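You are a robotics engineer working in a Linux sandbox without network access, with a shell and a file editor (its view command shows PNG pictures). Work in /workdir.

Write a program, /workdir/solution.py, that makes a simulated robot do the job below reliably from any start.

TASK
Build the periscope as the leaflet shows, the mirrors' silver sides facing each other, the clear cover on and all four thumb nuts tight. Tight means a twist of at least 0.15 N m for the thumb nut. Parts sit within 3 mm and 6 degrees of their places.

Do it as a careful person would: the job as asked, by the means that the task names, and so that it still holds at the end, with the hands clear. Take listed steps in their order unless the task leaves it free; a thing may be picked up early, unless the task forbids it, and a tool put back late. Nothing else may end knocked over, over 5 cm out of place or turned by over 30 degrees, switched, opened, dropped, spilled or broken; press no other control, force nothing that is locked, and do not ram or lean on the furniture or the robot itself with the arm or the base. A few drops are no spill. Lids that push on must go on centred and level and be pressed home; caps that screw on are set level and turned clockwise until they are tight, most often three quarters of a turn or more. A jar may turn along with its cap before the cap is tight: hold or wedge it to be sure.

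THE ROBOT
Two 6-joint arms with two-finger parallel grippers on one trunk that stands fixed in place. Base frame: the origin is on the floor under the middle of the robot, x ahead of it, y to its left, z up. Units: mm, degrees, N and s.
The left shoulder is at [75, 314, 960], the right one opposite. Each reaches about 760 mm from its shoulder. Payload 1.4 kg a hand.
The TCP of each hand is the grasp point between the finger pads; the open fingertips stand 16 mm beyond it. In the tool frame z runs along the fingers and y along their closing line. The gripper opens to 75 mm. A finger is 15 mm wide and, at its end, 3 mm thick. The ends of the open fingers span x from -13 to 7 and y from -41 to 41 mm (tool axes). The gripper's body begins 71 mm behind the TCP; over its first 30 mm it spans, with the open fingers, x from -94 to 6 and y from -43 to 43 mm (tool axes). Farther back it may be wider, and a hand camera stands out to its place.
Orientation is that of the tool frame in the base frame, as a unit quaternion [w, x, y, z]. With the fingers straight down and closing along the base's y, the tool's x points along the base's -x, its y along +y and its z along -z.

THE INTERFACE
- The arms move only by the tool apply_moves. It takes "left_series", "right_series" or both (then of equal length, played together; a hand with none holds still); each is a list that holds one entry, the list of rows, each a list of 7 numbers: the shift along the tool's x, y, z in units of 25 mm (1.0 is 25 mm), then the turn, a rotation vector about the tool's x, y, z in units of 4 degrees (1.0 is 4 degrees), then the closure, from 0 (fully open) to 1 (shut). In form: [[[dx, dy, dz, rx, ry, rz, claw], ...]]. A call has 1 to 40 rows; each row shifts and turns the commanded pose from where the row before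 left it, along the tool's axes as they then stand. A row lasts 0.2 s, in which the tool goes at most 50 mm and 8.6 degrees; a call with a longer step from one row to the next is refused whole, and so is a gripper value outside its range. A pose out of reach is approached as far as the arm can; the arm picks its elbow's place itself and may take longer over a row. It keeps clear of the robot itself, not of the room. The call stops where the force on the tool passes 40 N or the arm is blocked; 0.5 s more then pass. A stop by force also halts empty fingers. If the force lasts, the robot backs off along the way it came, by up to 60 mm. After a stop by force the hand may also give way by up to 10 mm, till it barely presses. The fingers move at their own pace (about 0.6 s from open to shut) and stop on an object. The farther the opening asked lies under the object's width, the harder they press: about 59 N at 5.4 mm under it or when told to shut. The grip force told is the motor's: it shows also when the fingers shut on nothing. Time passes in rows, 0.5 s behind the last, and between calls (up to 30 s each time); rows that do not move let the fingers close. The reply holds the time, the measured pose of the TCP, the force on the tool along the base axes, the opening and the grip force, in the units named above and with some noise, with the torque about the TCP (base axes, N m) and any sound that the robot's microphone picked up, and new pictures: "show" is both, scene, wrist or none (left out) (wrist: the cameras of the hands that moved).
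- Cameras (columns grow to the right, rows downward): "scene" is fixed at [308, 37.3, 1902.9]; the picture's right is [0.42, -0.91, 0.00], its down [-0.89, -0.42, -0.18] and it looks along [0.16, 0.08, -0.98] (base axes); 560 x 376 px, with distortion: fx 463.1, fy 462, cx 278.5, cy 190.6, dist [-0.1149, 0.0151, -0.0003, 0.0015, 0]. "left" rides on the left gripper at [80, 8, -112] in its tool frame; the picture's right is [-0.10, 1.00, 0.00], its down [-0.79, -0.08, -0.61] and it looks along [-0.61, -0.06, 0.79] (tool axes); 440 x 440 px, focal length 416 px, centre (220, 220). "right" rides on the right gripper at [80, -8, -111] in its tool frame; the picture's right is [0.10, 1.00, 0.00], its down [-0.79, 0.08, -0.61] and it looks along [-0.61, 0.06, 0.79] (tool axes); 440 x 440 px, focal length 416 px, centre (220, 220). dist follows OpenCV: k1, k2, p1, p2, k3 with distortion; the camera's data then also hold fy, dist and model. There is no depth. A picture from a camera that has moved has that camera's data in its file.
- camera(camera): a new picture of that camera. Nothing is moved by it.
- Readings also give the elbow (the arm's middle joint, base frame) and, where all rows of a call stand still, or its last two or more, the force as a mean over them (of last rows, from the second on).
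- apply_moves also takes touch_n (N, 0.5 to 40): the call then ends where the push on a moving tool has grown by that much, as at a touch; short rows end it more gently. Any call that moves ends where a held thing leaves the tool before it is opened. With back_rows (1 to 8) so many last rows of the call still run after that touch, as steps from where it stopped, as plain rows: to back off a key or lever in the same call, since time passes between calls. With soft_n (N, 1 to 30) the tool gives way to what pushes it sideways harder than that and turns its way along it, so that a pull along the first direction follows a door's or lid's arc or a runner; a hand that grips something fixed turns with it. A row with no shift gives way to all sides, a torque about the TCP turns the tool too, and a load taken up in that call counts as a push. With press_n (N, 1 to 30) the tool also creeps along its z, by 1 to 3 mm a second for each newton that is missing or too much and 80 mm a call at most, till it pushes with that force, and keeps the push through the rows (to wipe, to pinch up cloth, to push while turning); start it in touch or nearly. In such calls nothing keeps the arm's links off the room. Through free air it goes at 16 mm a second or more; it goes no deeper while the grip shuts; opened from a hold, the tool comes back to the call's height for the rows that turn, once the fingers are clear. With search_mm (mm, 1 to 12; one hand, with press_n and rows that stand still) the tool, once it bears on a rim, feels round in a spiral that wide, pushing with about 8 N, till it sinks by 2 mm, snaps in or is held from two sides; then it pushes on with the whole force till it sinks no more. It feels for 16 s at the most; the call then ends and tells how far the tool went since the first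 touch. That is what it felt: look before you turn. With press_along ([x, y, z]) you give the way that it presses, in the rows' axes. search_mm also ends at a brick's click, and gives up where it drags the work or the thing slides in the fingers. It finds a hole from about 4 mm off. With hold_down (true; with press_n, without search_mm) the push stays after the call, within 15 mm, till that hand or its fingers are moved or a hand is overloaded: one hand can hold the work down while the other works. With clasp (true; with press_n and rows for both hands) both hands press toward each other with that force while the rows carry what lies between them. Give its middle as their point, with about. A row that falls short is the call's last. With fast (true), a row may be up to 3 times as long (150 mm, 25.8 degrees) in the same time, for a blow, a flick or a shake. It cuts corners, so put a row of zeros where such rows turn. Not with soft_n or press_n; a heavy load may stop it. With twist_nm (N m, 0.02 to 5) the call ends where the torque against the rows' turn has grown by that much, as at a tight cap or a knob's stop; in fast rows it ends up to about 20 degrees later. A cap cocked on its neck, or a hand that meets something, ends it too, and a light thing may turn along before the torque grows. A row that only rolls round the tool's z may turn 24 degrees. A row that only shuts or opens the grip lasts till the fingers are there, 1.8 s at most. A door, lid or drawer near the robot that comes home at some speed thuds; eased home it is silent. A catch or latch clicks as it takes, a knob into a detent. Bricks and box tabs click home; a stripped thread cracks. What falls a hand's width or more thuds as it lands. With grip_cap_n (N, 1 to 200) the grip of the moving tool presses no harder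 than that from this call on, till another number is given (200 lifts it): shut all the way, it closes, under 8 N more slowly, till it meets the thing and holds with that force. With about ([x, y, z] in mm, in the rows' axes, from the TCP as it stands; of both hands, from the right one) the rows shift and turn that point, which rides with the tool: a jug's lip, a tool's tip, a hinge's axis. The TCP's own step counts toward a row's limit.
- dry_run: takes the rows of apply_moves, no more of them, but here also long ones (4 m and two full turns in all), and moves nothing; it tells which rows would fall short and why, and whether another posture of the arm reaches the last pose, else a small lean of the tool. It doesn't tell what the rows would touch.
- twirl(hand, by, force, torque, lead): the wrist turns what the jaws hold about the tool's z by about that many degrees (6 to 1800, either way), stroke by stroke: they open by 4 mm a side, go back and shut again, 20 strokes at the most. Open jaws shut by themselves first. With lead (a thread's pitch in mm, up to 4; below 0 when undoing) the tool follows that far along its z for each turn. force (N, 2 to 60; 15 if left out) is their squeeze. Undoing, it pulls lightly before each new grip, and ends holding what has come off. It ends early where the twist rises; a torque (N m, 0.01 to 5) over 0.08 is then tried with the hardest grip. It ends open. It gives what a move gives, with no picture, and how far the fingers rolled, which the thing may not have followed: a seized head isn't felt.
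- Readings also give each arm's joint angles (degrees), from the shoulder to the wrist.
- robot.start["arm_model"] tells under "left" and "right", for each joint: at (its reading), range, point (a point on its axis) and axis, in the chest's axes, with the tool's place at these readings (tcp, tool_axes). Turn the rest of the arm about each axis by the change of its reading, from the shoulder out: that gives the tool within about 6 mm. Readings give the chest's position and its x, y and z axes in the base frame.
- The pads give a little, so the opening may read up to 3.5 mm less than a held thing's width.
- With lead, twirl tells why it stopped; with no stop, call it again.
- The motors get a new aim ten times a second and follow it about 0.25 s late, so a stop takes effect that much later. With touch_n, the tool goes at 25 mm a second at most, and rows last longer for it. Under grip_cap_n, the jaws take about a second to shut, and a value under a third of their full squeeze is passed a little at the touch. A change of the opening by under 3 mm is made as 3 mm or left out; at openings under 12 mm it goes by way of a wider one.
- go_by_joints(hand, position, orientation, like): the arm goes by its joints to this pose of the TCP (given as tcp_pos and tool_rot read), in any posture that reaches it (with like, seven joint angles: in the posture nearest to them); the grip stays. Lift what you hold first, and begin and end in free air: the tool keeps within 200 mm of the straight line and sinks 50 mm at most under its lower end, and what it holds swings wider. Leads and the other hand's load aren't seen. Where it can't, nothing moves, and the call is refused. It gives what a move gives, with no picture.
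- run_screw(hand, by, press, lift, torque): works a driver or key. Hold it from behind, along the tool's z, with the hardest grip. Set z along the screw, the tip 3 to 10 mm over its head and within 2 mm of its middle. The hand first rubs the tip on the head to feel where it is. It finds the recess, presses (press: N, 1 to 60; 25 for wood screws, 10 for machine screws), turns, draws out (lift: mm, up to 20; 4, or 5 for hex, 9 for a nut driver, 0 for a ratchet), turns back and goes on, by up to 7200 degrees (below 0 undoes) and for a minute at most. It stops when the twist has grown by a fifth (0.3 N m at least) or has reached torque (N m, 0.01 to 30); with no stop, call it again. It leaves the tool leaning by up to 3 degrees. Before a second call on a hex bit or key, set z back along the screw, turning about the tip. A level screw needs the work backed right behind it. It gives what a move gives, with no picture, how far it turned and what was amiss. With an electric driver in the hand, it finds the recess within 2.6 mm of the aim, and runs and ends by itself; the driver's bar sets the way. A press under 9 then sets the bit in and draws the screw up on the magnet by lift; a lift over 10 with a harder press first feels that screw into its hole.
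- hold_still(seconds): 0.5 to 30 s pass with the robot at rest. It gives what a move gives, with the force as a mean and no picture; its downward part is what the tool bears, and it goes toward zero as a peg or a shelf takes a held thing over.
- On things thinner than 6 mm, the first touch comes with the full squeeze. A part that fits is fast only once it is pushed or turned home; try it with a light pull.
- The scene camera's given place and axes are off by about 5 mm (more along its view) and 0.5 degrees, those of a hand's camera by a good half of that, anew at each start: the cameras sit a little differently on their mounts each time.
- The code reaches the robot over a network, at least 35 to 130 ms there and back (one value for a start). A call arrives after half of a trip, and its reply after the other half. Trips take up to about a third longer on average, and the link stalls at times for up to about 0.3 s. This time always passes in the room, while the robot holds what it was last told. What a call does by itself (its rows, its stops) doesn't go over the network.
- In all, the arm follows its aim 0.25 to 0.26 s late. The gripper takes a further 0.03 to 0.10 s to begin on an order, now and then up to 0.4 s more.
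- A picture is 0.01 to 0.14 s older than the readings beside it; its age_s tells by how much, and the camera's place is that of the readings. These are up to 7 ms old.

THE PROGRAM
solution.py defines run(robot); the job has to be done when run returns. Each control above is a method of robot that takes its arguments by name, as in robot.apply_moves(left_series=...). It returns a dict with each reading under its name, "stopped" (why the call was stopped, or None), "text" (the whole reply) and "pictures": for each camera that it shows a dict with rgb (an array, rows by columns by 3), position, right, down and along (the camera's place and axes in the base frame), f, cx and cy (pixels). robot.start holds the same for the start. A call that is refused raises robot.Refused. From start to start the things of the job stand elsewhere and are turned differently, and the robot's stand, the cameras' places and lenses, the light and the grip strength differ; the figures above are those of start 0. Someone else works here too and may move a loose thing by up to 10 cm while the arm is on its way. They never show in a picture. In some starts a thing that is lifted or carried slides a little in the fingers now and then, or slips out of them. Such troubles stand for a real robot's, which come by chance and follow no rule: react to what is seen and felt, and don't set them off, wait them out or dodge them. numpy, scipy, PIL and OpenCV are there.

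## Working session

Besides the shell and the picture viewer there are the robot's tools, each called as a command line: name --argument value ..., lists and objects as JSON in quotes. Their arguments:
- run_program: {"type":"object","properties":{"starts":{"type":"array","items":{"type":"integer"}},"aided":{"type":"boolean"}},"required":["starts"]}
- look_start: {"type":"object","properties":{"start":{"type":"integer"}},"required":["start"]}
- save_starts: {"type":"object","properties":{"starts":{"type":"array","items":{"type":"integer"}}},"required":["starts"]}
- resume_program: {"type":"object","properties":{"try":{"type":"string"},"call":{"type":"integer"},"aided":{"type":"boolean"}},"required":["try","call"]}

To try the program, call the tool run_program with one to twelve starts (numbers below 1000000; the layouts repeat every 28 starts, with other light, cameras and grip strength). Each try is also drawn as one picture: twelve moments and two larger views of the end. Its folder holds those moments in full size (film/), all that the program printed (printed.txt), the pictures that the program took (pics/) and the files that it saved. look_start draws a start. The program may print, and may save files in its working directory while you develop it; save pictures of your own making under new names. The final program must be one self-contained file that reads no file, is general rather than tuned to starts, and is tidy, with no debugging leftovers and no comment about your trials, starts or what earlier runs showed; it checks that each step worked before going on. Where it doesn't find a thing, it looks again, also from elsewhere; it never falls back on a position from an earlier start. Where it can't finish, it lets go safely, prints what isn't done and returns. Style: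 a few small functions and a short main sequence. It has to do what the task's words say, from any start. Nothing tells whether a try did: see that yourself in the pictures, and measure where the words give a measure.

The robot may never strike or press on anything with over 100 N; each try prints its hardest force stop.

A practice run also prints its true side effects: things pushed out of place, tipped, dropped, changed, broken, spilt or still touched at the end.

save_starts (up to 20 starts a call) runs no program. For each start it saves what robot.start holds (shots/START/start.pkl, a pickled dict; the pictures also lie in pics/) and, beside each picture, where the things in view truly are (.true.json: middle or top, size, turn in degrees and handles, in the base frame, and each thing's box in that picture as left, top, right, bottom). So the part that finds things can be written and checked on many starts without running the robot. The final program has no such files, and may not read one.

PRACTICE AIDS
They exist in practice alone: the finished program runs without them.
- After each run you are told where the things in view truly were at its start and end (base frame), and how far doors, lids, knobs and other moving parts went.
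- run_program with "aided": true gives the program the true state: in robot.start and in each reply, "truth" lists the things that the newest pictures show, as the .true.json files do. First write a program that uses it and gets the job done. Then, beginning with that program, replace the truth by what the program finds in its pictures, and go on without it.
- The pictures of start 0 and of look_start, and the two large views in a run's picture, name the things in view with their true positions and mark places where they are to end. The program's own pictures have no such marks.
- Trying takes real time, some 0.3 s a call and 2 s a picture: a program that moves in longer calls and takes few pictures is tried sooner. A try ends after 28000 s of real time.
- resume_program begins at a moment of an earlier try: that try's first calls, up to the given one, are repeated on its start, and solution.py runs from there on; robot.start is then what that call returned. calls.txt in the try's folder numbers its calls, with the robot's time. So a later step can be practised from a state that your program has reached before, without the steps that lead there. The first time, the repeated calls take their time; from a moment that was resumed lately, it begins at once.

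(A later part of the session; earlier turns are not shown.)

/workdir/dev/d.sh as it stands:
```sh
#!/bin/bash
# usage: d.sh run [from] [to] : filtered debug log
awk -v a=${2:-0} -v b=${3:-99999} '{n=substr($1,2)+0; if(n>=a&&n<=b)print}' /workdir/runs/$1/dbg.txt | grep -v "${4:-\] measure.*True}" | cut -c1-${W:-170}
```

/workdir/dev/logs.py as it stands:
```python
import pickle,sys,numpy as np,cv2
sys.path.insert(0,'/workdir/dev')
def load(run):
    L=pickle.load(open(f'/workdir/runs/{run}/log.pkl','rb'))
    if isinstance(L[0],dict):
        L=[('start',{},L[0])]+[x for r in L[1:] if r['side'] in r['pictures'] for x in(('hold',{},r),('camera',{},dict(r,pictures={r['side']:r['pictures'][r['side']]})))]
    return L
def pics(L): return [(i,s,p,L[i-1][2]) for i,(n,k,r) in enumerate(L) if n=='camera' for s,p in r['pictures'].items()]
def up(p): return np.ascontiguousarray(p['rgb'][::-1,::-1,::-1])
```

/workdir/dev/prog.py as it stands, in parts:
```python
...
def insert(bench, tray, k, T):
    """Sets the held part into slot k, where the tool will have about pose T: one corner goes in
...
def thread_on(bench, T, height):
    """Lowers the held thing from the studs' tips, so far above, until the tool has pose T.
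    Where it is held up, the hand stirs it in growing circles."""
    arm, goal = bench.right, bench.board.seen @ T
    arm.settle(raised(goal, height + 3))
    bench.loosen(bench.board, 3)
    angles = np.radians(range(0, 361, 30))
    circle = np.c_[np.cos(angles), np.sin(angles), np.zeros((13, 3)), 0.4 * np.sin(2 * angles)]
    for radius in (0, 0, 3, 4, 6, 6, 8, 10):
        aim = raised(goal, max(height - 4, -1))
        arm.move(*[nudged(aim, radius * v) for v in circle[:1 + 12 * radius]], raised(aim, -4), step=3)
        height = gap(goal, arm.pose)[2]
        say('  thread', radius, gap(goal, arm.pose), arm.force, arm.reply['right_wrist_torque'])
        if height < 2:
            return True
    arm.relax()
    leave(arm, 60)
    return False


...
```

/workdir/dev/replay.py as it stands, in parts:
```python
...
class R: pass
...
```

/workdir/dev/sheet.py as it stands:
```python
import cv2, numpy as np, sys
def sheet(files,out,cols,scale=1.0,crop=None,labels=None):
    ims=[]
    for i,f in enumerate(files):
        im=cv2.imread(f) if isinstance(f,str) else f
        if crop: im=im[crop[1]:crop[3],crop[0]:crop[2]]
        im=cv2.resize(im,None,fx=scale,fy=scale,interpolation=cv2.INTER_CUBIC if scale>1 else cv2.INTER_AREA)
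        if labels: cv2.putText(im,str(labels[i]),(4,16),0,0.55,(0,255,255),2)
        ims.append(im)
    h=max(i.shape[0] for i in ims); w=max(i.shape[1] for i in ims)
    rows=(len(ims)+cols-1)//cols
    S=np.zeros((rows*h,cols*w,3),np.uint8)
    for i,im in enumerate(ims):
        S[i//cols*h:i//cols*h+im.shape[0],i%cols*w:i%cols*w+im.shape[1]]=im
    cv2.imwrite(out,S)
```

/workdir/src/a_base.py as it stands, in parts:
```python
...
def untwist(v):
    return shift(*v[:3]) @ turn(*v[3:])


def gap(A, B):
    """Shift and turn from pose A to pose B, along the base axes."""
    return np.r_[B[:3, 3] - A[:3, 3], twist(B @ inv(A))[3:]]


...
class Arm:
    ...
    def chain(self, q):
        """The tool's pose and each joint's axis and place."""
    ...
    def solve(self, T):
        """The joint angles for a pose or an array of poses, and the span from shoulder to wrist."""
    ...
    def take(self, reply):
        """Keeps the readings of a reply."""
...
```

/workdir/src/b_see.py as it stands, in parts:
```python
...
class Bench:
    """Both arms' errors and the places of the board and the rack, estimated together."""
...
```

```bash
cd /workdir; grep -h "leant" runs/016_start{3,26}/calls2.txt | cut -c1-260; for s in 10 14 26; do echo == $s; W=170 dev/d.sh 016_start$s 0 9999 zzzz | grep "route\|DONE\|FAILED\|grasp\|  ! \|False" | cut -c1-160; done
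```

```text
209 275.3 apply_moves l {} [221.5, 433.0, 989.7] F [2.2, -5.3, 0.4] M [-0.01, 0.02, 0.01] op 74.9 0.1 stopped in row 10 (left hand): the arm was blocked (forearm on something outside); the commanded pose is now the measured one ['the left forearm leant on some
84 122.7 apply_moves l {} [550.3, 290.7, 903.1] F [-6.9, 0.7, -1.5] M [-0.08, 0.0, -0.02] op 44.9 0.1  ['the left forearm leant on something, up to 7 N']
== 10
[16] measure l board False [72, 535] [0. 0. 0.] d [0. 0. 0.] local 
[51] measure r cover's board False [52, 58] [ 555.88 -299.88   -2.85] d [0. 0. 0.] local 
[51] measure r cover's board False [57, 75] [ 555.88 -299.88   -2.85] d [0. 0. 0.] local 
[54] DONE finding the things
[54] route board 15 [585.67 -52.61   4.16] [445.67  47.39  28.16]
[71] grasp l [ 0.94 -1.29  0.49 -0.3  -0.01 -0.13] 16.0
[100] grasp l [ 0.52  0.27 -0.87 -0.03  0.29 -0.05] 7.1
[124] DONE the end wall in groove 1
[140] grasp l [-0.34  0.51 -2.14  0.13  0.1   0.08] 7.1
[157] insert False board 1
[180] DONE the end wall in groove 2
[180] route rack 4 [547.72 292.73   0.86] [517.72 292.73   0.86]
[192] grasp l [ 0.57 -0.04 -0.47  0.11  0.01  0.04] 7.1
[203] route rack 2 [531.19 292.77   1.91] [521.19 292.77   1.91]
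[214] grasp l [ 0.13 -0.11 -0.16 -0.03 -0.19  0.1 ] 7.1
[227] route rack 2 [529.37 292.41   2.2 ] [519.37 292.41   2.2 ]
[239] grasp l [ 0.05  0.45 -1.42 -0.28 -0.19  0.07] 7.1
[267] grasp l [ 0.27  0.5   1.28 -0.    0.18 -0.13] 7.1
[292] DONE the long wall in groove 3
[292] route rack 7 [525.79 292.93   2.74] [465.79 292.93   2.74]
[303] grasp l [ 0.13  0.05 -1.46 -0.28 -0.11  0.3 ] 7.1
[332] grasp l [-0.33  0.53 -1.59  0.01  0.42 -0.02] 7.1
[354] DONE the long wall in groove 4
[354] route rack 9 [461.92 295.76   4.34] [541.92 295.76   4.34]
[365] grasp l [ 0.19 -0.36 -0.93 -0.16 -0.16  0.05] 7.1
[373] route rack 9 [462.82 293.82   4.08] [542.82 293.82   4.08]
[379] measure l rack False [75, 158] [462.95 294.68   4.11] d [0. 0. 0.] local 
[389] measure l rack False [80, 159] [462.71 294.74   4.09] d [0. 0. 0.] local 
[399] measure l rack False [78, 158] [462.65 294.72   4.07] d [0. 0. 0.] local 
[403] FAILED put_rack_back () the rack is not where the arm can work on it
[405] route rack 9 [462.57 294.64   4.06] [542.57 294.64   4.06]
[411] measure l rack False [78, 159] [462.62 294.74   4.06] d [0. 0. 0.] local 
[421] measure l rack False [79, 159] [462.57 294.75   4.06] d [0. 0. 0.] local 
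[431] measure l rack False [80, 159] [462.54 294.78   4.05] d [0. 0. 0.] local 
[435] FAILED put_rack_back () the rack is not where the arm can work on it
[437] route rack 9 [462.51 294.76   4.05] [542.51 294.76   4.05]
[443] measure l rack False [85, 159] [462.56 294.8    4.05] d [0. 0. 0.] local 
[453] measure l rack False [75, 157] [462.52 294.84   4.06] d [0. 0. 0.] local 
[463] measure l rack False [80, 158] [462.5  294.82   4.06] d [0. 0. 0.] local 
[467] FAILED put_rack_back () the rack is not where the arm can work on it
[469] route rack 9 [462.46 294.77   4.05] [542.46 294.77   4.05]
[475] measure l rack False [79, 156] [462.5  294.76   4.05] d [0. 0. 0.] local 
[485] measure l rack False [79, 157] [462.5  294.76   4.05] d [0. 0. 0.] local 
[495] measure l rack False [82, 160] [462.5  294.77   4.04] d [0. 0. 0.] local 
[499] FAILED put_rack_back () the rack is not where the arm can work on it
[501] route rack 9 [462.47 294.75   4.04] [542.47 294.75   4.04]
[507] measure l rack False [77, 157] [462.51 294.77   4.04] d [0. 0. 0.] local 
[517] measure l rack False [81, 159] [462.53 294.79   4.04] d [0. 0. 0.] local 
[527] measure l rack False [80, 159] [462.54 294.76   4.03] d [0. 0. 0.] local 
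[531] FAILED put_rack_back () the rack is not where the arm can work on it
== 14
[16] measure l board False [74, 492] [0. 0. 0.] d [0. 0. 0.] local 
[53] DONE finding the things
[53] route board 15 [580.4  -70.35  -0.23] [440.4   39.65  29.77]
[70] grasp l [ 0.36 -0.98  0.62 -0.15 -0.16 -0.17] 16.2
[96] grasp l [-0.63 -0.18 -0.53 -0.17  0.05 -0.12] 7.0
[121] DONE the end wall in groove 1
[134] grasp l [-0.25 -0.1   0.85 -0.01  0.24  0.  ] 7.2
[152] insert False board 1
[168] insert False board 1
[186] insert False board 1
[203] FAILED set_part (1,) the end wall does not go into its groove
[222] grasp l [ 1.25  0.63  2.14  0.07 -0.03 -0.07] 7.2
[239] insert False board 1
[253] insert False board 1
[272] insert False board 1
[292] FAILED set_part (1,) the end wall does not go into its groove
[308] grasp l [-1.43  0.16 -2.78  0.22  0.09  0.03] 7.0
[329] insert False board 1
[352] DONE the end wall in groove 2
[352] route rack 4 [546.44 284.44  -0.48] [516.44 284.44  -0.48]
[366] grasp l [-0.53  0.18 -2.12 -0.02 -0.25  0.05] 7.0
[393] grasp l [-1.57  0.45 -2.82 -0.01  0.24  0.18] 7.2
[414] DONE the long wall in groove 3
[414] route rack 6 [518.21 285.17   0.9 ] [468.21 285.17   0.9 ]
[428] grasp l [-0.18  0.76 -0.86  0.19  0.06  0.03] 7.2
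[452] grasp l [ 0.13 -0.55  0.03  0.11  0.16  0.26] 7.0
[473] DONE the long wall in groove 4
[473] route rack None
[473] FAILED put_rack_back () the rack could not be brought into reach
[475] route rack None
[475] FAILED put_rack_back () the rack could not be brought into reach
[477] route rack None
[477] FAILED put_rack_back () the rack could not be brought into reach
[479] route rack None
[479] FAILED put_rack_back () the rack could not be brought into reach
[481] route rack None
[481] FAILED put_rack_back () the rack could not be brought into reach
== 26
[16] measure l board False [43, 539] [0. 0. 0.] d [0. 0. 0.] local 
[53] DONE finding the things
[53] route board 15 [563.53 -18.45  53.67] [423.53  31.55  17.67]
[69] grasp r [ 0.09  1.02 -0.02  0.04 -0.14  0.03] 16.2
[84]   ! apply_moves {} None ['the left forearm leant on something, up to 7 N']
[98] grasp l [-0.25  0.5   0.23  0.09  0.08  0.16] 7.0
[126] DONE the end wall in groove 1
[140] grasp l [-0.14  0.13 -0.07  0.01  0.27 -0.09] 7.0
[161] insert False board 1
[176] insert False board 1
[195] DONE the end wall in groove 2
[195] route rack 3 [545.04 247.67   0.83] [525.04 247.67   6.83]
[209] grasp l [ 0.43  0.38  1.14 -0.   -0.09  0.07] 7.0
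[222] route rack 2 [534.23 247.05   6.6 ] [524.23 247.05   6.6 ]
[234] grasp l [-0.62  0.73 -1.87  0.12  0.07  0.1 ] 7.0
[260] grasp l [-0.89 -0.14 -1.07  0.12 -0.08  0.14] 7.0
[283] DONE the long wall in groove 3
[283] route rack 7 [532.27 248.12   7.03] [472.27 248.12   7.03]
[297] grasp l [-0.7  -0.86 -0.42  0.   -0.01  0.04] 7.0
[323] grasp l [ 0.35 -0.68  2.91 -0.1   0.27 -0.02] 7.0
[346] DONE the long wall in groove 4
[346] route rack 6 [485.41 251.4    9.84] [535.41 251.4    3.84]
[357] grasp l [-0.41  0.49 -0.09 -0.01  0.05 -0.05] 7.0
[366] route rack 5 [500.45 249.15   3.93] [540.45 249.15   3.93]
[379] grasp l [-0.35 -0.48  1.05 -0.   -0.   -0.17] 7.0
[388] route rack None
[388] FAILED put_rack_back () the rack could not be brought into reach
[390] route rack None
[390] FAILED put_rack_back () the rack could not be brought into reach
[392] route rack None
[392] FAILED put_rack_back () the rack could not be brought into reach
[394] route rack None
[394] FAILED put_rack_back () the rack could not be brought into reach
[396] route rack None
[396] FAILED put_rack_back () the rack could not be brought into reach
```

```bash
cd /workdir; awk '$1>=186 && $1<=203 || $1>=300&&$1<=310 || $1>=360 && $1<=380' runs/016_start10/calls2.txt | cut -c1-150; python - <<'E'
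import sys; sys.path.insert(0,'dev')
from sheet import sheet
import glob
fs=sorted(glob.glob('runs/016_start10/o03[5-8]*_rack.jpg'))[:8]
sheet(fs,'v/a.png',4,0.9)
E
```

```text
187 249.4 apply_moves l {} [494.7, 337.7, 828.1] F [0.2, -0.2, 0.5] M [0.02, 0.03, -0.01] op 30.3 0.1  
188 250.4 apply_moves l {} [494.7, 337.5, 813.2] F [-4.4, -0.9, 0.9] M [-0.06, 0.0, -0.02] op 30.3 0.2  
189 251.1 apply_moves l {} [495.5, 338.5, 810.8] F [-5.8, -1.1, 0.9] M [0.0, -0.05, 0.0] op 30.3 0.0  
190 252.1 apply_moves l {} [495.7, 337.1, 799.5] F [-1.2, -0.6, 0.5] M [-0.03, 0.02, -0.02] op 30.3 0.0  
191 252.8 apply_moves l {} [494.8, 338.1, 798.1] F [0.3, 0.1, 1.1] M [-0.01, 0.0, -0.01] op 30.3 0.0  
192 254.0 apply_moves l {'grip_cap_n': 200} [496.0, 338.4, 798.2] F [-3.8, -1.1, 0.3] M [-0.02, -0.01, 0.0] op 7.1 53.3  
193 255.8 apply_moves l {} [486.9, 339.9, 798.9] F [7.4, -0.7, -0.2] M [-0.04, -0.16, -0.05] op 7.1 53.3  
194 256.5 apply_moves l {} [486.8, 339.9, 798.9] F [6.5, -0.2, 0.2] M [-0.01, -0.19, -0.12] op 7.1 53.3  
195 257.7 apply_moves l {} [480.8, 340.3, 799.4] F [4.8, -0.3, 0.3] M [0.01, -0.31, 0.04] op 7.1 52.9  
196 258.6 apply_moves l {} [473.2, 340.1, 797.4] F [7.9, 0.4, 1.6] M [0.04, -0.28, 0.07] op 7.1 53.2  
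197 259.4 apply_moves l {} [470.4, 340.0, 797.2] F [7.2, 0.6, 2.4] M [-0.05, -0.34, 0.23] op 7.1 53.5  
198 261.2 apply_moves l {} [473.9, 340.3, 797.9] F [-4.0, -0.3, 1.0] M [-0.02, -0.01, 0.02] op 7.1 53.1  
199 262.3 apply_moves l {'grip_cap_n': 200} [471.8, 340.1, 797.3] F [-4.5, -1.4, 0.5] M [-0.03, -0.04, 0.01] op 30.3 0.0  
200 263.9 apply_moves l {} [473.5, 339.4, 909.6] F [0.2, -0.2, -1.3] M [-0.01, -0.02, 0.0] op 30.3 0.1  
201 267.2 apply_moves l {} [413.7, 307.5, 957.6] F [4.7, 0.5, 0.7] M [0.04, -0.07, 0.08] op 75.1 0.1  
300 379.9 apply_moves l {} [470.8, 337.4, 811.8] F [0.4, -0.6, 1.1] M [0.03, 0.03, -0.01] op 30.3 0.0  
301 380.9 apply_moves l {} [471.3, 337.4, 799.0] F [-0.1, 0.2, 1.2] M [-0.05, 0.0, 0.0] op 30.3 0.0  
302 381.7 apply_moves l {} [470.6, 337.4, 797.6] F [-0.7, -0.8, 0.5] M [-0.01, 0.02, 0.0] op 30.3 0.1  
303 383.0 apply_moves l {'grip_cap_n': 200} [470.9, 337.6, 797.3] F [3.2, 0.1, 2.6] M [0.08, 0.05, 0.02] op 7.1 52.8  
304 386.0 apply_moves l {} [441.3, 340.2, 801.0] F [6.3, -1.2, 0.2] M [-0.03, -0.27, 0.05] op 7.1 53.5  
305 386.7 apply_moves l {} [441.1, 340.3, 800.8] F [7.1, -1.2, 0.3] M [-0.03, -0.28, 0.13] op 7.1 53.5  
306 388.1 apply_moves l {} [416.3, 338.6, 796.5] F [7.1, 0.4, 2.5] M [-0.02, -0.18, 0.25] op 7.1 53.3  
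307 388.9 apply_moves l {} [413.9, 338.2, 796.5] F [4.0, -0.5, 1.8] M [-0.1, -0.31, 0.26] op 7.1 53.1  
308 389.6 apply_moves l {} [411.6, 339.1, 796.8] F [7.6, -0.1, 2.1] M [-0.03, -0.28, 0.37] op 7.1 53.5  
309 390.4 apply_moves l {} [406.0, 338.1, 797.1] F [4.1, -0.4, 0.3] M [-0.04, -0.3, 0.34] op 7.1 52.9  
310 391.1 apply_moves l {} [404.6, 338.9, 796.8] F [5.6, -0.2, -0.4] M [-0.03, -0.28, 0.32] op 7.1 53.0  
361 451.8 apply_moves l {} [408.0, 340.0, 828.1] F [1.3, -0.9, 0.8] M [0.01, 0.03, -0.03] op 29.6 0.1  
362 452.8 apply_moves l {} [407.8, 339.7, 812.4] F [-0.5, 0.0, 2.4] M [0.04, 0.02, -0.03] op 29.6 0.0  
363 453.6 apply_moves l {} [406.8, 339.4, 811.1] F [0.0, 0.1, 1.2] M [0.04, 0.01, 0.0] op 29.6 0.1  
364 454.5 apply_moves l {} [406.3, 339.3, 797.9] F [-0.3, -0.1, 1.7] M [0.05, 0.04, 0.03] op 29.6 0.1  
365 455.7 apply_moves l {'grip_cap_n': 200} [406.7, 338.6, 797.4] F [-0.7, -0.5, 0.8] M [-0.01, 0.0, 0.02] op 7.1 52.4  
366 459.4 apply_moves l {} [425.4, 336.2, 798.4] F [-19.1, -0.2, -0.2] M [0.01, 0.17, 0.35] op 7.1 52.6  
367 460.2 apply_moves l {} [425.5, 336.3, 798.8] F [-16.5, 0.5, 0.6] M [0.0, 0.24, 0.28] op 7.1 52.8  
368 462.4 apply_moves l {} [420.6, 336.3, 799.3] F [-2.6, 0.2, 2.1] M [0.12, -0.03, 0.13] op 7.1 53.6  
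369 463.5 apply_moves l {'grip_cap_n': 200} [423.7, 336.6, 798.2] F [-2.2, 0.2, -0.2] M [0.04, 0.04, 0.0] op 30.3 0.1  
370 465.2 apply_moves l {} [425.8, 337.3, 910.8] F [2.0, 0.6, -1.0] M [0.03, -0.02, -0.02] op 30.3 0.1  
371 468.5 apply_moves l {} [356.3, 306.1, 958.7] F [4.2, 0.3, 1.4] M [0.06, 0.03, 0.05] op 74.8 0.1  
374 474.2 apply_moves l {} [408.0, 336.2, 915.7] F [0.3, -0.8, 1.3] M [0.0, -0.01, -0.05] op 74.8 0.0  
377 477.2 apply_moves l {} [407.0, 338.4, 838.9] F [-1.3, 0.2, 1.4] M [-0.01, 0.04, -0.02] op 74.8 0.2  
380 479.9 apply_moves l {} [407.6, 338.3, 911.4] F [0.1, -0.5, -1.3] M [0.01, -0.03, 0.03] op 74.8 0.0  
```

View /workdir/v/a.png

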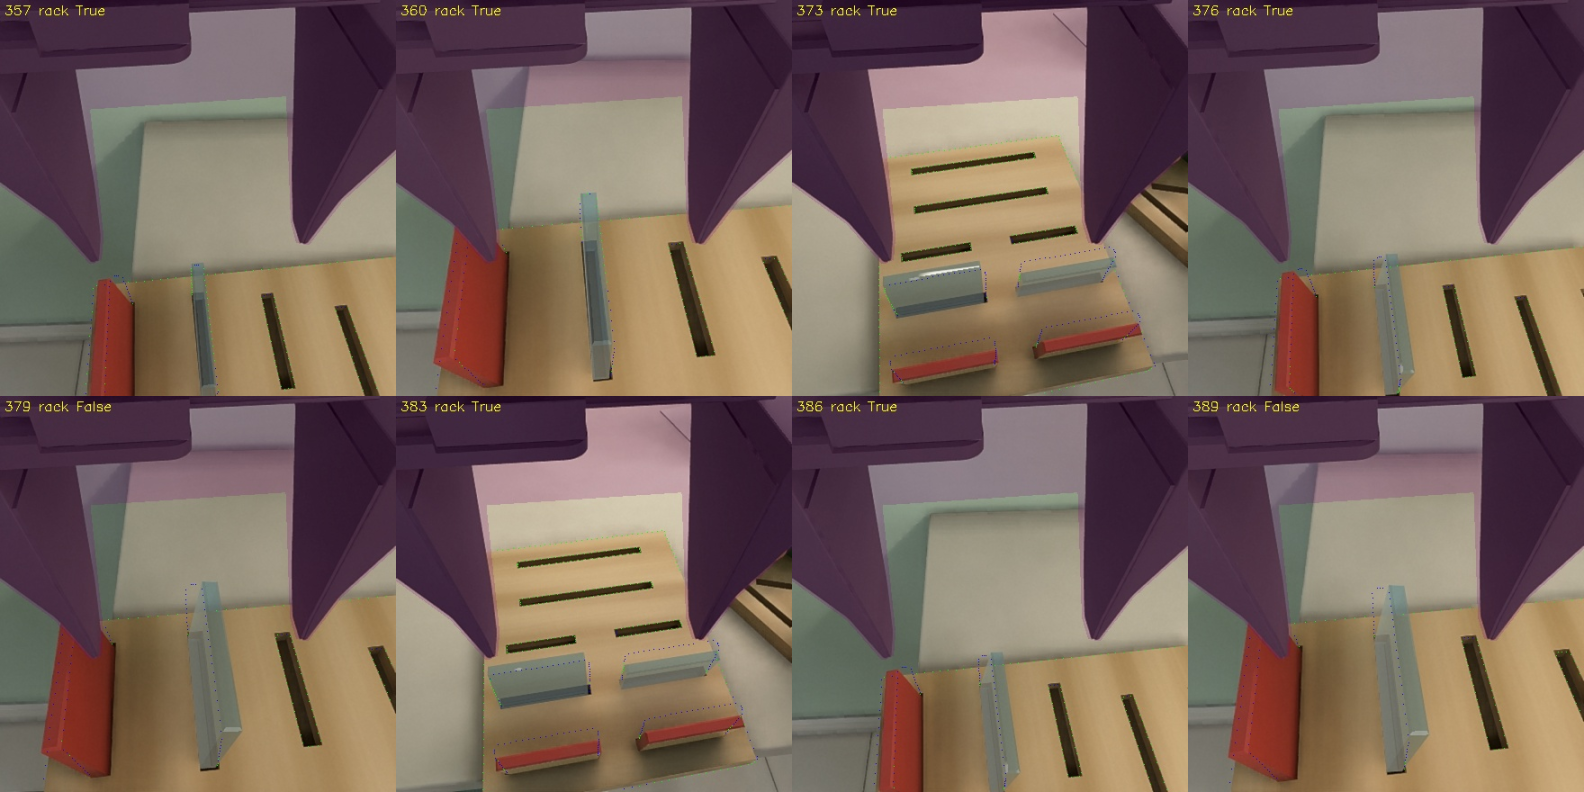

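```bash
cd /workdir; awk '$1>=356 && $1<=364 || $1>=378&&$1<=386' runs/016_start26/calls2.txt | cut -c1-150; echo; awk '$1>=69 && $1<=80' runs/016_start10/calls2.txt | cut -c1-150; W=170 dev/d.sh 016_start26 340 390 zzzz | grep measure | cut -c1-120; cat dev/k2.py
```

```text
356 466.1 apply_moves l {} [431.6, 284.5, 801.5] F [0.6, 0.1, 1.7] M [-0.02, -0.02, 0.02] op 29.6 0.1  
357 467.6 apply_moves l {'grip_cap_n': 200} [431.7, 284.6, 801.5] F [0.1, -0.4, 1.2] M [0.05, 0.03, -0.02] op 7.0 58.0  
358 470.2 apply_moves l {} [458.6, 286.9, 801.2] F [-8.5, -0.3, 1.9] M [0.01, 0.34, 0.12] op 7.0 57.6  
359 471.0 apply_moves l {} [458.7, 286.8, 800.9] F [-2.4, 0.7, 4.7] M [0.1, 0.31, 0.17] op 7.0 57.7  
360 472.2 apply_moves l {} [460.3, 288.0, 800.6] F [-11.5, -1.1, 6.6] M [0.19, 0.46, 0.3] op 7.0 57.8  
361 474.2 apply_moves l {} [457.1, 287.4, 801.0] F [-1.6, 0.2, 1.3] M [0.09, 0.04, 0.04] op 7.0 57.8  
362 475.4 apply_moves l {'grip_cap_n': 200} [459.9, 287.3, 800.8] F [2.0, -0.1, 0.1] M [0.02, 0.07, 0.02] op 30.2 0.0  
363 477.1 apply_moves l {} [457.5, 285.9, 912.8] F [4.7, 1.1, -0.3] M [0.01, 0.04, 0.02] op 30.2 0.1  
364 480.7 apply_moves l {} [400.0, 265.6, 953.0] F [4.2, -0.7, 1.1] M [0.03, -0.02, 0.02] op 74.8 0.1  
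378 497.0 apply_moves l {} [451.0, 288.1, 802.8] F [-1.2, 0.5, 1.0] M [0.02, 0.05, -0.01] op 29.9 0.0  
379 498.2 apply_moves l {'grip_cap_n': 200} [451.0, 288.1, 802.9] F [0.1, -0.6, 1.7] M [0.0, 0.08, 0.02] op 7.0 58.0  
380 500.4 apply_moves l {} [459.7, 287.2, 801.7] F [-10.7, 0.2, 4.3] M [0.01, 0.21, 0.17] op 7.0 57.9  
381 501.2 apply_moves l {} [459.8, 287.2, 801.8] F [-9.0, 0.8, 5.0] M [0.01, 0.25, 0.15] op 7.0 57.9  
382 502.6 apply_moves l {} [463.2, 287.0, 801.6] F [-8.5, 2.4, 8.0] M [-0.01, 0.49, 0.21] op 7.0 58.1  
383 504.6 apply_moves l {} [460.5, 287.9, 802.2] F [3.4, 0.5, 5.1] M [0.08, 0.07, 0.04] op 7.0 57.9  
384 505.8 apply_moves l {'grip_cap_n': 200} [463.6, 287.2, 800.5] F [-3.0, 0.0, 0.7] M [-0.02, -0.01, -0.01] op 30.2 0.0  
385 507.5 apply_moves l {} [462.7, 286.0, 912.2] F [-1.9, -0.7, -1.5] M [0.02, -0.03, -0.05] op 30.2 0.1  
386 511.1 apply_moves l {} [399.1, 265.8, 952.9] F [-2.1, 0.3, -0.4] M [0.01, 0.0, 0.0] op 75.1 0.1  

69 98.0 apply_moves l {} [519.2, -10.8, 767.9] F [-3.0, 2.3, 0.6] M [-0.04, -0.04, 0.0] op 21.8 0.0  
70 98.7 apply_moves l {} [518.5, -11.4, 767.5] F [-4.5, 3.4, 2.3] M [-0.07, 0.0, 0.02] op 21.8 0.3  
71 99.9 apply_moves l {'grip_cap_n': 200} [519.0, -11.0, 767.7] F [3.5, -3.3, 1.6] M [0.12, 0.18, 0.0] op 16.0 52.9  
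72 106.1 apply_moves l {} [370.5, 63.3, 767.2] F [3.3, -4.0, 2.1] M [0.18, 0.21, -0.02] op 16.0 53.4  
73 106.8 apply_moves l {} [370.4, 63.4, 767.2] F [3.1, -2.8, 2.8] M [0.2, 0.09, -0.03] op 16.0 53.2  
74 107.6 apply_moves l {} [368.5, 62.9, 766.7] F [2.3, 0.0, 6.4] M [0.15, 0.16, -0.11] op 16.3 53.3  
75 108.3 apply_moves l {} [368.1, 63.2, 766.3] F [-0.8, 1.6, 3.9] M [0.01, -0.31, -0.22] op 16.3 53.3  
76 109.1 apply_moves l {} [367.6, 63.6, 766.0] F [2.6, -2.6, 8.6] M [0.21, 0.14, -0.17] op 16.3 53.0  
77 109.9 apply_moves l {} [366.6, 63.0, 765.4] F [1.1, 0.4, 9.8] M [-0.12, -0.09, -0.26] op 16.0 52.7  
78 110.6 apply_moves l {} [367.0, 63.9, 765.5] F [3.2, -2.5, 11.5] M [0.31, 0.13, -0.14] op 16.0 53.1  
79 111.8 apply_moves l {} [369.7, 63.8, 767.1] F [-0.6, 0.5, 0.9] M [0.04, -0.19, 0.0] op 16.0 52.7  
80 112.9 apply_moves l {'grip_cap_n': 200} [369.3, 63.9, 767.1] F [1.6, -0.5, 3.7] M [-0.04, -0.01, -0.04] op 21.1 0.0  
[346] measure l board True [173, 214] [424.71  34.43  17.55] d [ 0.22 -0.59 -0.15] local [-0.12 -0.07 -0.01 -0.01  0.05 
[349] measure l rack True [177, 194] [484.36 251.64   9.84] d [-1.05  0.24  0.  ] local [-0.51  0.08 -0.6   0.01  0.08 -
[352] measure l rack True [135, 162] [484.19 251.68   9.7 ] d [-0.16  0.05 -0.15] local [-0.28  0.04 -0.46  0.04  0.06 -
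[366] measure l rack True [417, 494] [500.45 249.15   3.93] d [-2.24 -0.17  0.43] local [ 0.11  0.39 -0.34  0.12 -0.04  
[369] measure l rack True [140, 206] [499.95 250.17   4.1 ] d [-0.5   1.02  0.18] local [-1.18  1.34 -0.97  0.23  0.24  
[372] measure l rack True [96, 161] [499.71 250.44   4.1 ] d [-0.24  0.27 -0.01] local [-0.59  0.51 -0.47  0.12  0.09 -0
[388] measure l rack True [404, 494] [501.51 248.83   3.54] d [-3.31  0.47  0.21] local [ 0.18  0.02 -0.26  0.   -0.07  
from replay import *
import time
P.TALK=0
def sim(s):
    r=R();r.start=pickle.load(open(f'/workdir/shots/{s}/start.pkl','rb'));b=Bench(r);L=lay.layout(s);log=[]
    for tray,n,o in ((b.board,'grooved',OFF[0]),(b.rack,'rack',OFF[1]),(b.mat,'cover board',90)):
        t=lay.get(L,n)[0];tray.place[:]=*t['centre'][:2],wrap(t['yaw']+o,180)
    t=lay.get(L,'periscope cover')[0];b.cover=shift(*t['centre'][:2],752)@turn(z=t['yaw']+OFF[2])
    b.mirror_turned={6:False,7:True}
    def drag(bench,tray,places):
        poses, options = level(places, tray.top), []
        for arm, (T, width, opening) in product((bench.left, bench.right), handholds(tray)):
            room = np.minimum.accumulate(arm.room(poses @ T, raised(poses @ T, 20)))
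            count = int((room > 3).sum())
            options.append(((count, min(room[count - 1], 10)), arm, T, width, opening))
        (count, _), arm, T, width, opening = max(options, key=lambda option: option[0])
        if count < 2: raise Failed(f"the {tray.name} is out of reach")
        d=places[count-1]-tray.place;log.append('%s%s(%d,%d,%d)L%d'%(tray.name[0],arm.side[0],*d,round(-np.degrees(np.arcsin(T[2,0])))))
        tray.place+=d
        if tray is b.rack: b.pulled+=d
    P.drag=drag
    try:
        for g in range(8):
            if g==4: put_rack_back(b)
            slot,_,_=plan_part(b,g);b.rack.filled[slot]=False;b.board.filled[g]=True
        log.append('|');bring(b,b.board,lambda *at: can_cover(b,*at));b.board.covered=True;log.append('|')
        st=list(STUDS)
        while st: st.remove(reach_stud(b,st))
    except Failed as e: log.append('FAILED '+str(e))
    print(s,*log,b.pulled.round(),flush=True)
OFF=[0,90,0]
for s in sys.argv[1:]: sim(int(s))
```

```bash
cd /workdir; cat dev/replay.py; cat dev/q6.py
```

```text
import sys;sys.path.insert(0,'/workdir/dev')
from logs import *
import prog as P, lay, os
from prog import *
np.set_printoptions(precision=2,suppress=True,linewidth=200)
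class R: pass
def views(run,upto=18):
    """calibrate on the first pictures, return bench and all views"""
    L=load(run);r=R();r.start=L[0][2];b=Bench(r);V={};ok={}
    for i,side,p,rep in pics(L):
        arm=getattr(b,side);arm.take(rep);v=View(arm,p)
        if not ok.get(side):
            arm.balance=arm.balance*v.balance();ok[side]=b.find_mount(v);v=View(arm,p)
        if i<=upto:
            b.measure(v,b.board)
            if side=='left': b.measure(v,b.rack)
        V[i]=v
        if i==26: print(run,'mat',b.find_mat([w for w in V.values() if w.arm is b.right]),b.mat.place,[t['centre'][:2]+[t['yaw']+90] for t in lay.get(lay.layout(int(run.split('start')[1])),'cover board')])
    return b,V
def overlay(view,edges,T,txt='',s=1):
    im=np.uint8(np.where(np.isnan(view.clear),view.rgb*.8+[25,0,25],view.rgb))[:,:,::-1]
    im=cv2.resize(im,None,fx=s,fy=s,interpolation=cv2.INTER_CUBIC)
    if edges is not None and len(edges.rows):
        at,n=edges.drawn(view,T);f,g,iv=edges.seek(view.clear,at,n,2)
        for p,q,ok,i in zip(at,f,g,iv):
            if i: cv2.circle(im,tuple(np.round((p+.5)*s-.5).astype(int)),1,(0,255,0) if ok and norm(p-q)<1.3 else (255,0,0),-1)
    im=im[::-1,::-1].copy();cv2.putText(im,txt,(4,16),0,.5,(0,255,255),1);return im
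class Still(View):
    camera=None
    def __init__(s,t):
        s.i,s.side,rgb,s.bent,s.opening,s.f,s.centre,s.camera,s.mount,m=t
        s.rgb=rgb.astype(np.float32);s.clear=s.rgb.copy();s.clear[m]=np.nan
def stills():
    D=pickle.load(open('/workdir/dev/d007.pkl','rb'))
    return {s:[Still(t) for t in D[s][0]] for s in D}
from replay import *
def show(run,side,a0,a1):
    L=load(run);r=R();r.start=L[0][2];b=Bench(r);a=getattr(b,side)
    a.take(L[a0-2][2]);cmd=a.reading;q0=a.q;qc0=a.q
    for n in range(a0,a1+1):
        nm,k,rep=L[n]
        if nm!='apply_moves': continue
        for row in k[side+'_series'][0]: cmd=cmd@untwist(np.array(row[:6])*np.repeat([25,4],3))
        a.take(rep);qc=a.solve(cmd)[0]
        print(n,'dcmd',qc-qc0,'dq',a.q-q0,'lag',qc-a.q,gap(a.reading,cmd)[:3].round(1));q0=a.q;qc0=qc
show('016_start23','left',627,632);show('016_start7','left',61,70)
```

```bash
cd /workdir; cat > dev/q7.py <<'E'
from replay import *
def show(run,side,a0,a1,out=None):
    L=load(run);r=R();r.start=L[0][2];b=Bench(r);a=getattr(b,side)
    a.take(L[a0-1][2]);cmd=a.reading
    for n in range(a0,a1+1):
        nm,k,rep=L[n]
        if nm!='apply_moves': continue
        for row in k[side+'_series'][0]: cmd=cmd@untwist(np.array(row[:6])*np.repeat([25,4],3))
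        a.take(rep);qc=a.solve(cmd)[0];T,ax,pt=a.chain(a.q)
        F=a.force;M=np.array(rep[side+'_wrist_torque'])
        tau=(np.cross(ax,(T[:3,3]-pt)/1000)@F+ax@M)
        print(n,'lag q',(qc-a.q).round(1),'tau',tau.round(2),'lag',gap(a.reading,cmd).round(1),'F',F)
        if out is not None: out.append((qc-a.q,tau))
O=[]
show('016_start10','left',365,368,O);show('016_start10','left',303,310,O);show('016_start26','left',379,383,O);show('016_start10','left',71,79,O)
q=np.array([o[0] for o in O]);t=np.array([o[1] for o in O])
print('K Nm/rad',-(q*t).sum(0)/(q*q).sum(0)*57.3)
E
cd dev; python q7.py
```

```text
365 lag q [ 0.1  0.  -0.2  0.4 -0.1 -0. ] tau [-0.13 -0.13  0.16  0.2   0.1   0.01] lag [-0.4  0.7  0.5  0.1  0.2  0.1] F [-0.7 -0.5  0.8]
366 lag q [ -0.3  -0.8  -0.7 -13.    2.5  -1. ] tau [ 0.97  3.27  6.73  4.55 -0.66  0.47] lag [ 62.1   1.8   0.9   0.3 -14.7   1.1] F [-19.1  -0.2  -0.2]
367 lag q [ -0.3  -0.8  -0.6 -13.1   2.5  -1. ] tau [ 1.06  2.63  5.74  4.05 -0.68  0.44] lag [ 62.    1.7   0.5   0.3 -14.7   1.1] F [-16.5   0.5   0.6]
368 lag q [-0.1  0.  -0.2 -0.8  0.1 -0.1] tau [ 0.3  -0.36  0.5   0.68 -0.15 -0.02] lag [ 4.9  0.  -0.5  0.1 -1.1  0. ] F [-2.6  0.2  2.1]
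303 lag q [-0.1  0.1 -0.3  0.4 -0.3  0.1] tau [-0.06 -1.5  -1.66 -0.71  0.1  -0.16] lag [-0.3 -0.2  0.3  0.2  0.3 -0.2] F [3.2 0.1 2.6]
304 lag q [-0.   0.2 -0.1  7.1 -1.7  2. ] tau [-0.66 -1.27 -2.58 -1.67  0.48 -0.33] lag [-31.7  -2.   -3.1   0.2   7.5  -2. ] F [ 6.3 -1.2  0.2]
305 lag q [-0.1  0.2 -0.   7.  -1.8  2. ] tau [-0.61 -1.44 -2.91 -1.87  0.51 -0.44] lag [-31.5  -2.1  -2.9   0.3   7.4  -2. ] F [ 7.1 -1.2  0.3]
306 lag q [-0.2  0.5 -0.1  6.9 -1.9  2.6] tau [ 0.12 -2.16 -3.41 -1.86  0.34 -0.57] lag [-31.9  -2.1  -0.9   0.1   7.6  -2.8] F [7.1 0.4 2.5]
307 lag q [-0.1  0.3  0.1  7.3 -1.9  3.3] tau [-0.07 -1.5  -2.12 -1.19  0.46 -0.44] lag [-34.9  -2.    0.2   0.    8.   -3.5] F [ 4.  -0.5  1.8]
308 lag q [-0.3  0.4 -0.2  7.9 -2.1  3.7] tau [ 0.04 -2.17 -3.56 -2.04  0.47 -0.71] lag [-36.   -2.9   1.1   0.    8.4  -4.1] F [ 7.6 -0.1  2.1]
309 lag q [-0.3  0.3 -0.2  7.  -1.8  3.4] tau [ 0.05 -1.02 -1.87 -1.23  0.34 -0.53] lag [-32.   -2.6   1.7  -0.1   7.5  -3.8] F [ 4.1 -0.4  0.3]
310 lag q [-0.4  0.1 -0.2  6.2 -1.6  3.2] tau [ 0.03 -1.02 -2.3  -1.58  0.33 -0.57] lag [-27.8  -3.3   2.6  -0.1   6.4  -3.7] F [ 5.6 -0.2 -0.4]
379 lag q [-0.  0.  0. -0.  0. -0.] tau [-0.21 -0.55 -0.31  0.06  0.17 -0.02] lag [ 0.  -0.  -0.1 -0.  -0.   0. ] F [ 0.1 -0.6  1.7]
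380 lag q [-0.2  0.2 -0.9 -6.4  0.1 -0.6] tau [ 0.11  0.27  3.11  2.85 -0.05  0.31] lag [31.7  1.1  0.6  0.5 -7.   0.4] F [-10.7   0.2   4.3]
381 lag q [-0.2  0.2 -0.8 -6.4  0.1 -0.6] tau [ 0.35 -0.23  2.39  2.49 -0.09  0.25] lag [31.6  1.1  0.5  0.5 -7.   0.4] F [-9.   0.8  5. ]
382 lag q [ -0.2  -0.1  -0.  -12.6   0.2  -1.3] tau [ 1.07 -1.25  1.79  2.66 -0.19  0.17] lag [ 53.5   2.2   1.2   0.9 -12.6   1.1] F [-8.5  2.4  8. ]
383 lag q [-0.1 -0.3  0.5 -1.2  0.1 -0.1] tau [ 0.28 -2.41 -2.14 -0.6   0.15 -0.17] lag [ 2.7 -0.9 -0.6  0.  -1.  -0.1] F [3.4 0.5 5.1]
71 lag q [-0.1  0.2 -0.4  0.5 -0.1 -0. ] tau [-0.43 -1.56 -1.8  -1.    0.11 -0.09] lag [-0.5 -0.4 -0.2  0.2  0.1 -0. ] F [ 3.5 -3.3  1.6]
72 lag q [-0.2  0.1  0.2  0.8  0.9 -0.6] tau [-0.48 -1.49 -2.28 -1.01  0.05 -0.07] lag [-6.2  0.7 -3.  -0.1  1.3  0.2] F [ 3.3 -4.   2.1]
73 lag q [-0.2  0.2  0.2  0.8  0.9 -0.6] tau [-0.17 -1.63 -2.1  -0.86 -0.2  -0.03] lag [-6.1  0.6 -3.  -0.1  1.3  0.2] F [ 3.1 -2.8  2.8]
74 lag q [-0.1  0.4  0.1  1.6  1.5 -1. ] tau [ 0.44 -2.44 -1.81 -0.36 -0.54  0.15] lag [-9.1  1.6 -4.9 -0.   2.3  0.5] F [2.3 0.  6.4]
75 lag q [-0.1  0.5  0.2  1.9  2.1 -1.2] tau [ 0.08 -1.31 -0.35  0.08 -0.48  0.19] lag [-12.    2.2  -6.5  -0.2   3.    0.6] F [-0.8  1.6  3.9]
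76 lag q [-0.1  0.7  0.1  2.5  2.5 -1.5] tau [-0.36 -3.6  -3.08 -0.87 -0.41  0.12] lag [-14.6   2.4  -7.9  -0.1   3.7   0.7] F [ 2.6 -2.6  8.6]
77 lag q [-0.   0.7  0.4  2.4  3.  -1.3] tau [ 0.12 -3.82 -2.42 -0.53 -0.58  0.13] lag [-16.2   3.3  -8.7  -0.2   4.2   0.7] F [1.1 0.4 9.8]
78 lag q [-0.1  0.7  0.5  2.5  3.5 -1.3] tau [-0.15 -4.66 -3.76 -0.95 -0.71  0.13] lag [-18.5   3.2  -9.8  -0.4   4.8   0.6] F [ 3.2 -2.5 11.5]
79 lag q [-0.1  0.2 -0.   0.4  0.4 -0.1] tau [ 0.01 -0.29  0.02  0.05 -0.2   0.  ] lag [-2.7  0.1 -1.6  0.1  0.7 -0.1] F [-0.6  0.5  0.9]
K Nm/rad [ 55.33 250.4  232.26  16.06  12.79  10.09]
```

```bash
cd /workdir/dev; python q6.py; grep -h "grasp" ../runs/016_start*/dbg.txt | awk '{print}' | sed 's/\[ */[/g' | python -c "
import sys,re,numpy as np
np.set_printoptions(precision=2,suppress=True)
V=np.array([[float(x) for x in re.findall(r'\[([^\]]*)\]',l)[1].split()] for l in sys.stdin]);print(len(V),V.mean(0),V.std(0),np.percentile(abs(V),95,axis=0))"; grep -h -c "grip missed" ../runs/016_start*/dbg.txt | tr '\n' ' '
```

```text
627 dcmd [ -0.91   8.69 -15.12  10.21   0.24  -1.1 ] dq [ -0.78   8.08 -13.18   9.3    0.26  -1.07] lag [-0.13  0.6  -1.94  0.9  -0.01 -0.02] [ 2.1 -1.1  3.1]
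628 dcmd [ 0.56 -0.83  4.87 -4.25  0.02  0.6 ] dq [ 0.43 -0.44  3.45 -3.7  -0.05  0.21] lag [ 0.    0.21 -0.52  0.35  0.06  0.36] [-0.2 -0.1  0.5]
629 dcmd [ 0.13  1.11 -2.14  1.2   0.16  0.16] dq [ 0.16  2.87 -5.12  3.06  0.09  0.02] lag [-0.02 -1.55  2.46 -1.51  0.13  0.5 ] [ 0.5 -0.5  2.7]
630 dcmd [ 0.01 -1.06  1.7  -1.11  0.09  0.14] dq [ 0.01 -2.25  4.2  -3.24  0.18  0.39] lag [-0.03 -0.36 -0.04  0.62  0.05  0.25] [-1.7 -0.4  3.3]
631 dcmd [-0.    0.58 -1.32  1.3  -0.05 -0.17] dq [-0.01  3.04 -5.31  4.4  -0.01  0.05] lag [-0.02 -2.82  3.95 -2.48  0.    0.03] [ 2.6 -0.   7.2]
632 dcmd [-0.  0.  0.  0.  0. -0.] dq [-0.01 -1.06  1.62 -1.14 -0.04  0.  ] lag [-0.01 -1.76  2.33 -1.35  0.05  0.02] [ 1.2 -0.1  5.1]
61 dcmd [ 0.04  0.36  2.17 -2.62  0.17  0.03] dq [ 0.22  0.19  2.43 -2.72  0.47  0.05] lag [-0.17  0.17 -0.25  0.09 -0.3  -0.02] [-0.1 -0.7 -0.2]
62 dcmd [-0.    0.95  1.59 -2.53  0.   -0.  ] dq [-0.02  0.75  1.52 -2.5   0.01  0.13] lag [-0.15  0.37 -0.18  0.06 -0.31 -0.16] [-0.7 -0.  -2.1]
63 dcmd [-0.21  0.08  0.28 -0.54 -0.05 -0.15] dq [-0.22  0.43 -0.1  -0.22 -0.12  0.03] lag [-0.13  0.03  0.2  -0.27 -0.23 -0.34] [-0.5 -0.4 -1. ]
64 dcmd [-0.03 -0.26  0.36 -0.37  0.05 -0.18] dq [-0.08 -0.18  1.   -0.93  0.   -0.08] lag [-0.08 -0.05 -0.44  0.3  -0.19 -0.43] [ 0.5 -0.9  2.3]
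65 dcmd [ 0.03 -0.1  -0.47  0.39  0.05 -0.11] dq [ 0.04 -0.06 -0.6   0.09  0.02  0.03] lag [-0.09 -0.08 -0.3   0.59 -0.16 -0.58] [-1.1  0.2  2.2]
66 dcmd [-0.    0.84  1.04 -1.51  0.04 -0.18] dq [-0.11 -0.05  2.38 -2.1  -0.02 -0.43] lag [ 0.02  0.8  -1.64  1.18 -0.1  -0.32] [ 0.7 -0.3  0.4]
67 dcmd [ 0.09  0.76 -1.16  0.52  0.05  0.2 ] dq [ 0.03  0.98 -1.81  0.71  0.    0.03] lag [ 0.07  0.58 -1.    0.98 -0.06 -0.15] [-0.4  1.2 -0.4]
68 dcmd [ 0.06 -0.05  0.33 -0.08  0.04  0.17] dq [ 0.28  0.17 -0.06  0.13  0.23  0.03] lag [-0.15  0.37 -0.61  0.78 -0.24 -0.01] [-1.4  0.4 -0.2]
69 dcmd [-0.17 -0.17  0.36 -0.17 -0.14  0.15] dq [-0.19 -0.39  1.43 -0.7  -0.01  0.14] lag [-0.13  0.58 -1.68  1.31 -0.37 -0.  ] [ 1.  -0.9  2.5]
70 dcmd [-0.  0.  0. -0. -0.  0.] dq [ 0.01  0.09 -0.22  0.13  0.    0.01] lag [-0.14  0.49 -1.46  1.18 -0.37 -0.01] [ 0.7 -0.8  2.3]
158 [-0.03  0.07 -0.55  0.01  0.01 -0.01] [0.57 0.53 0.98 0.13 0.16 0.14] [1.25 0.99 2.14 0.23 0.31 0.27]
0 2 0 0 0 0 2 0 0 0 1 0 
```

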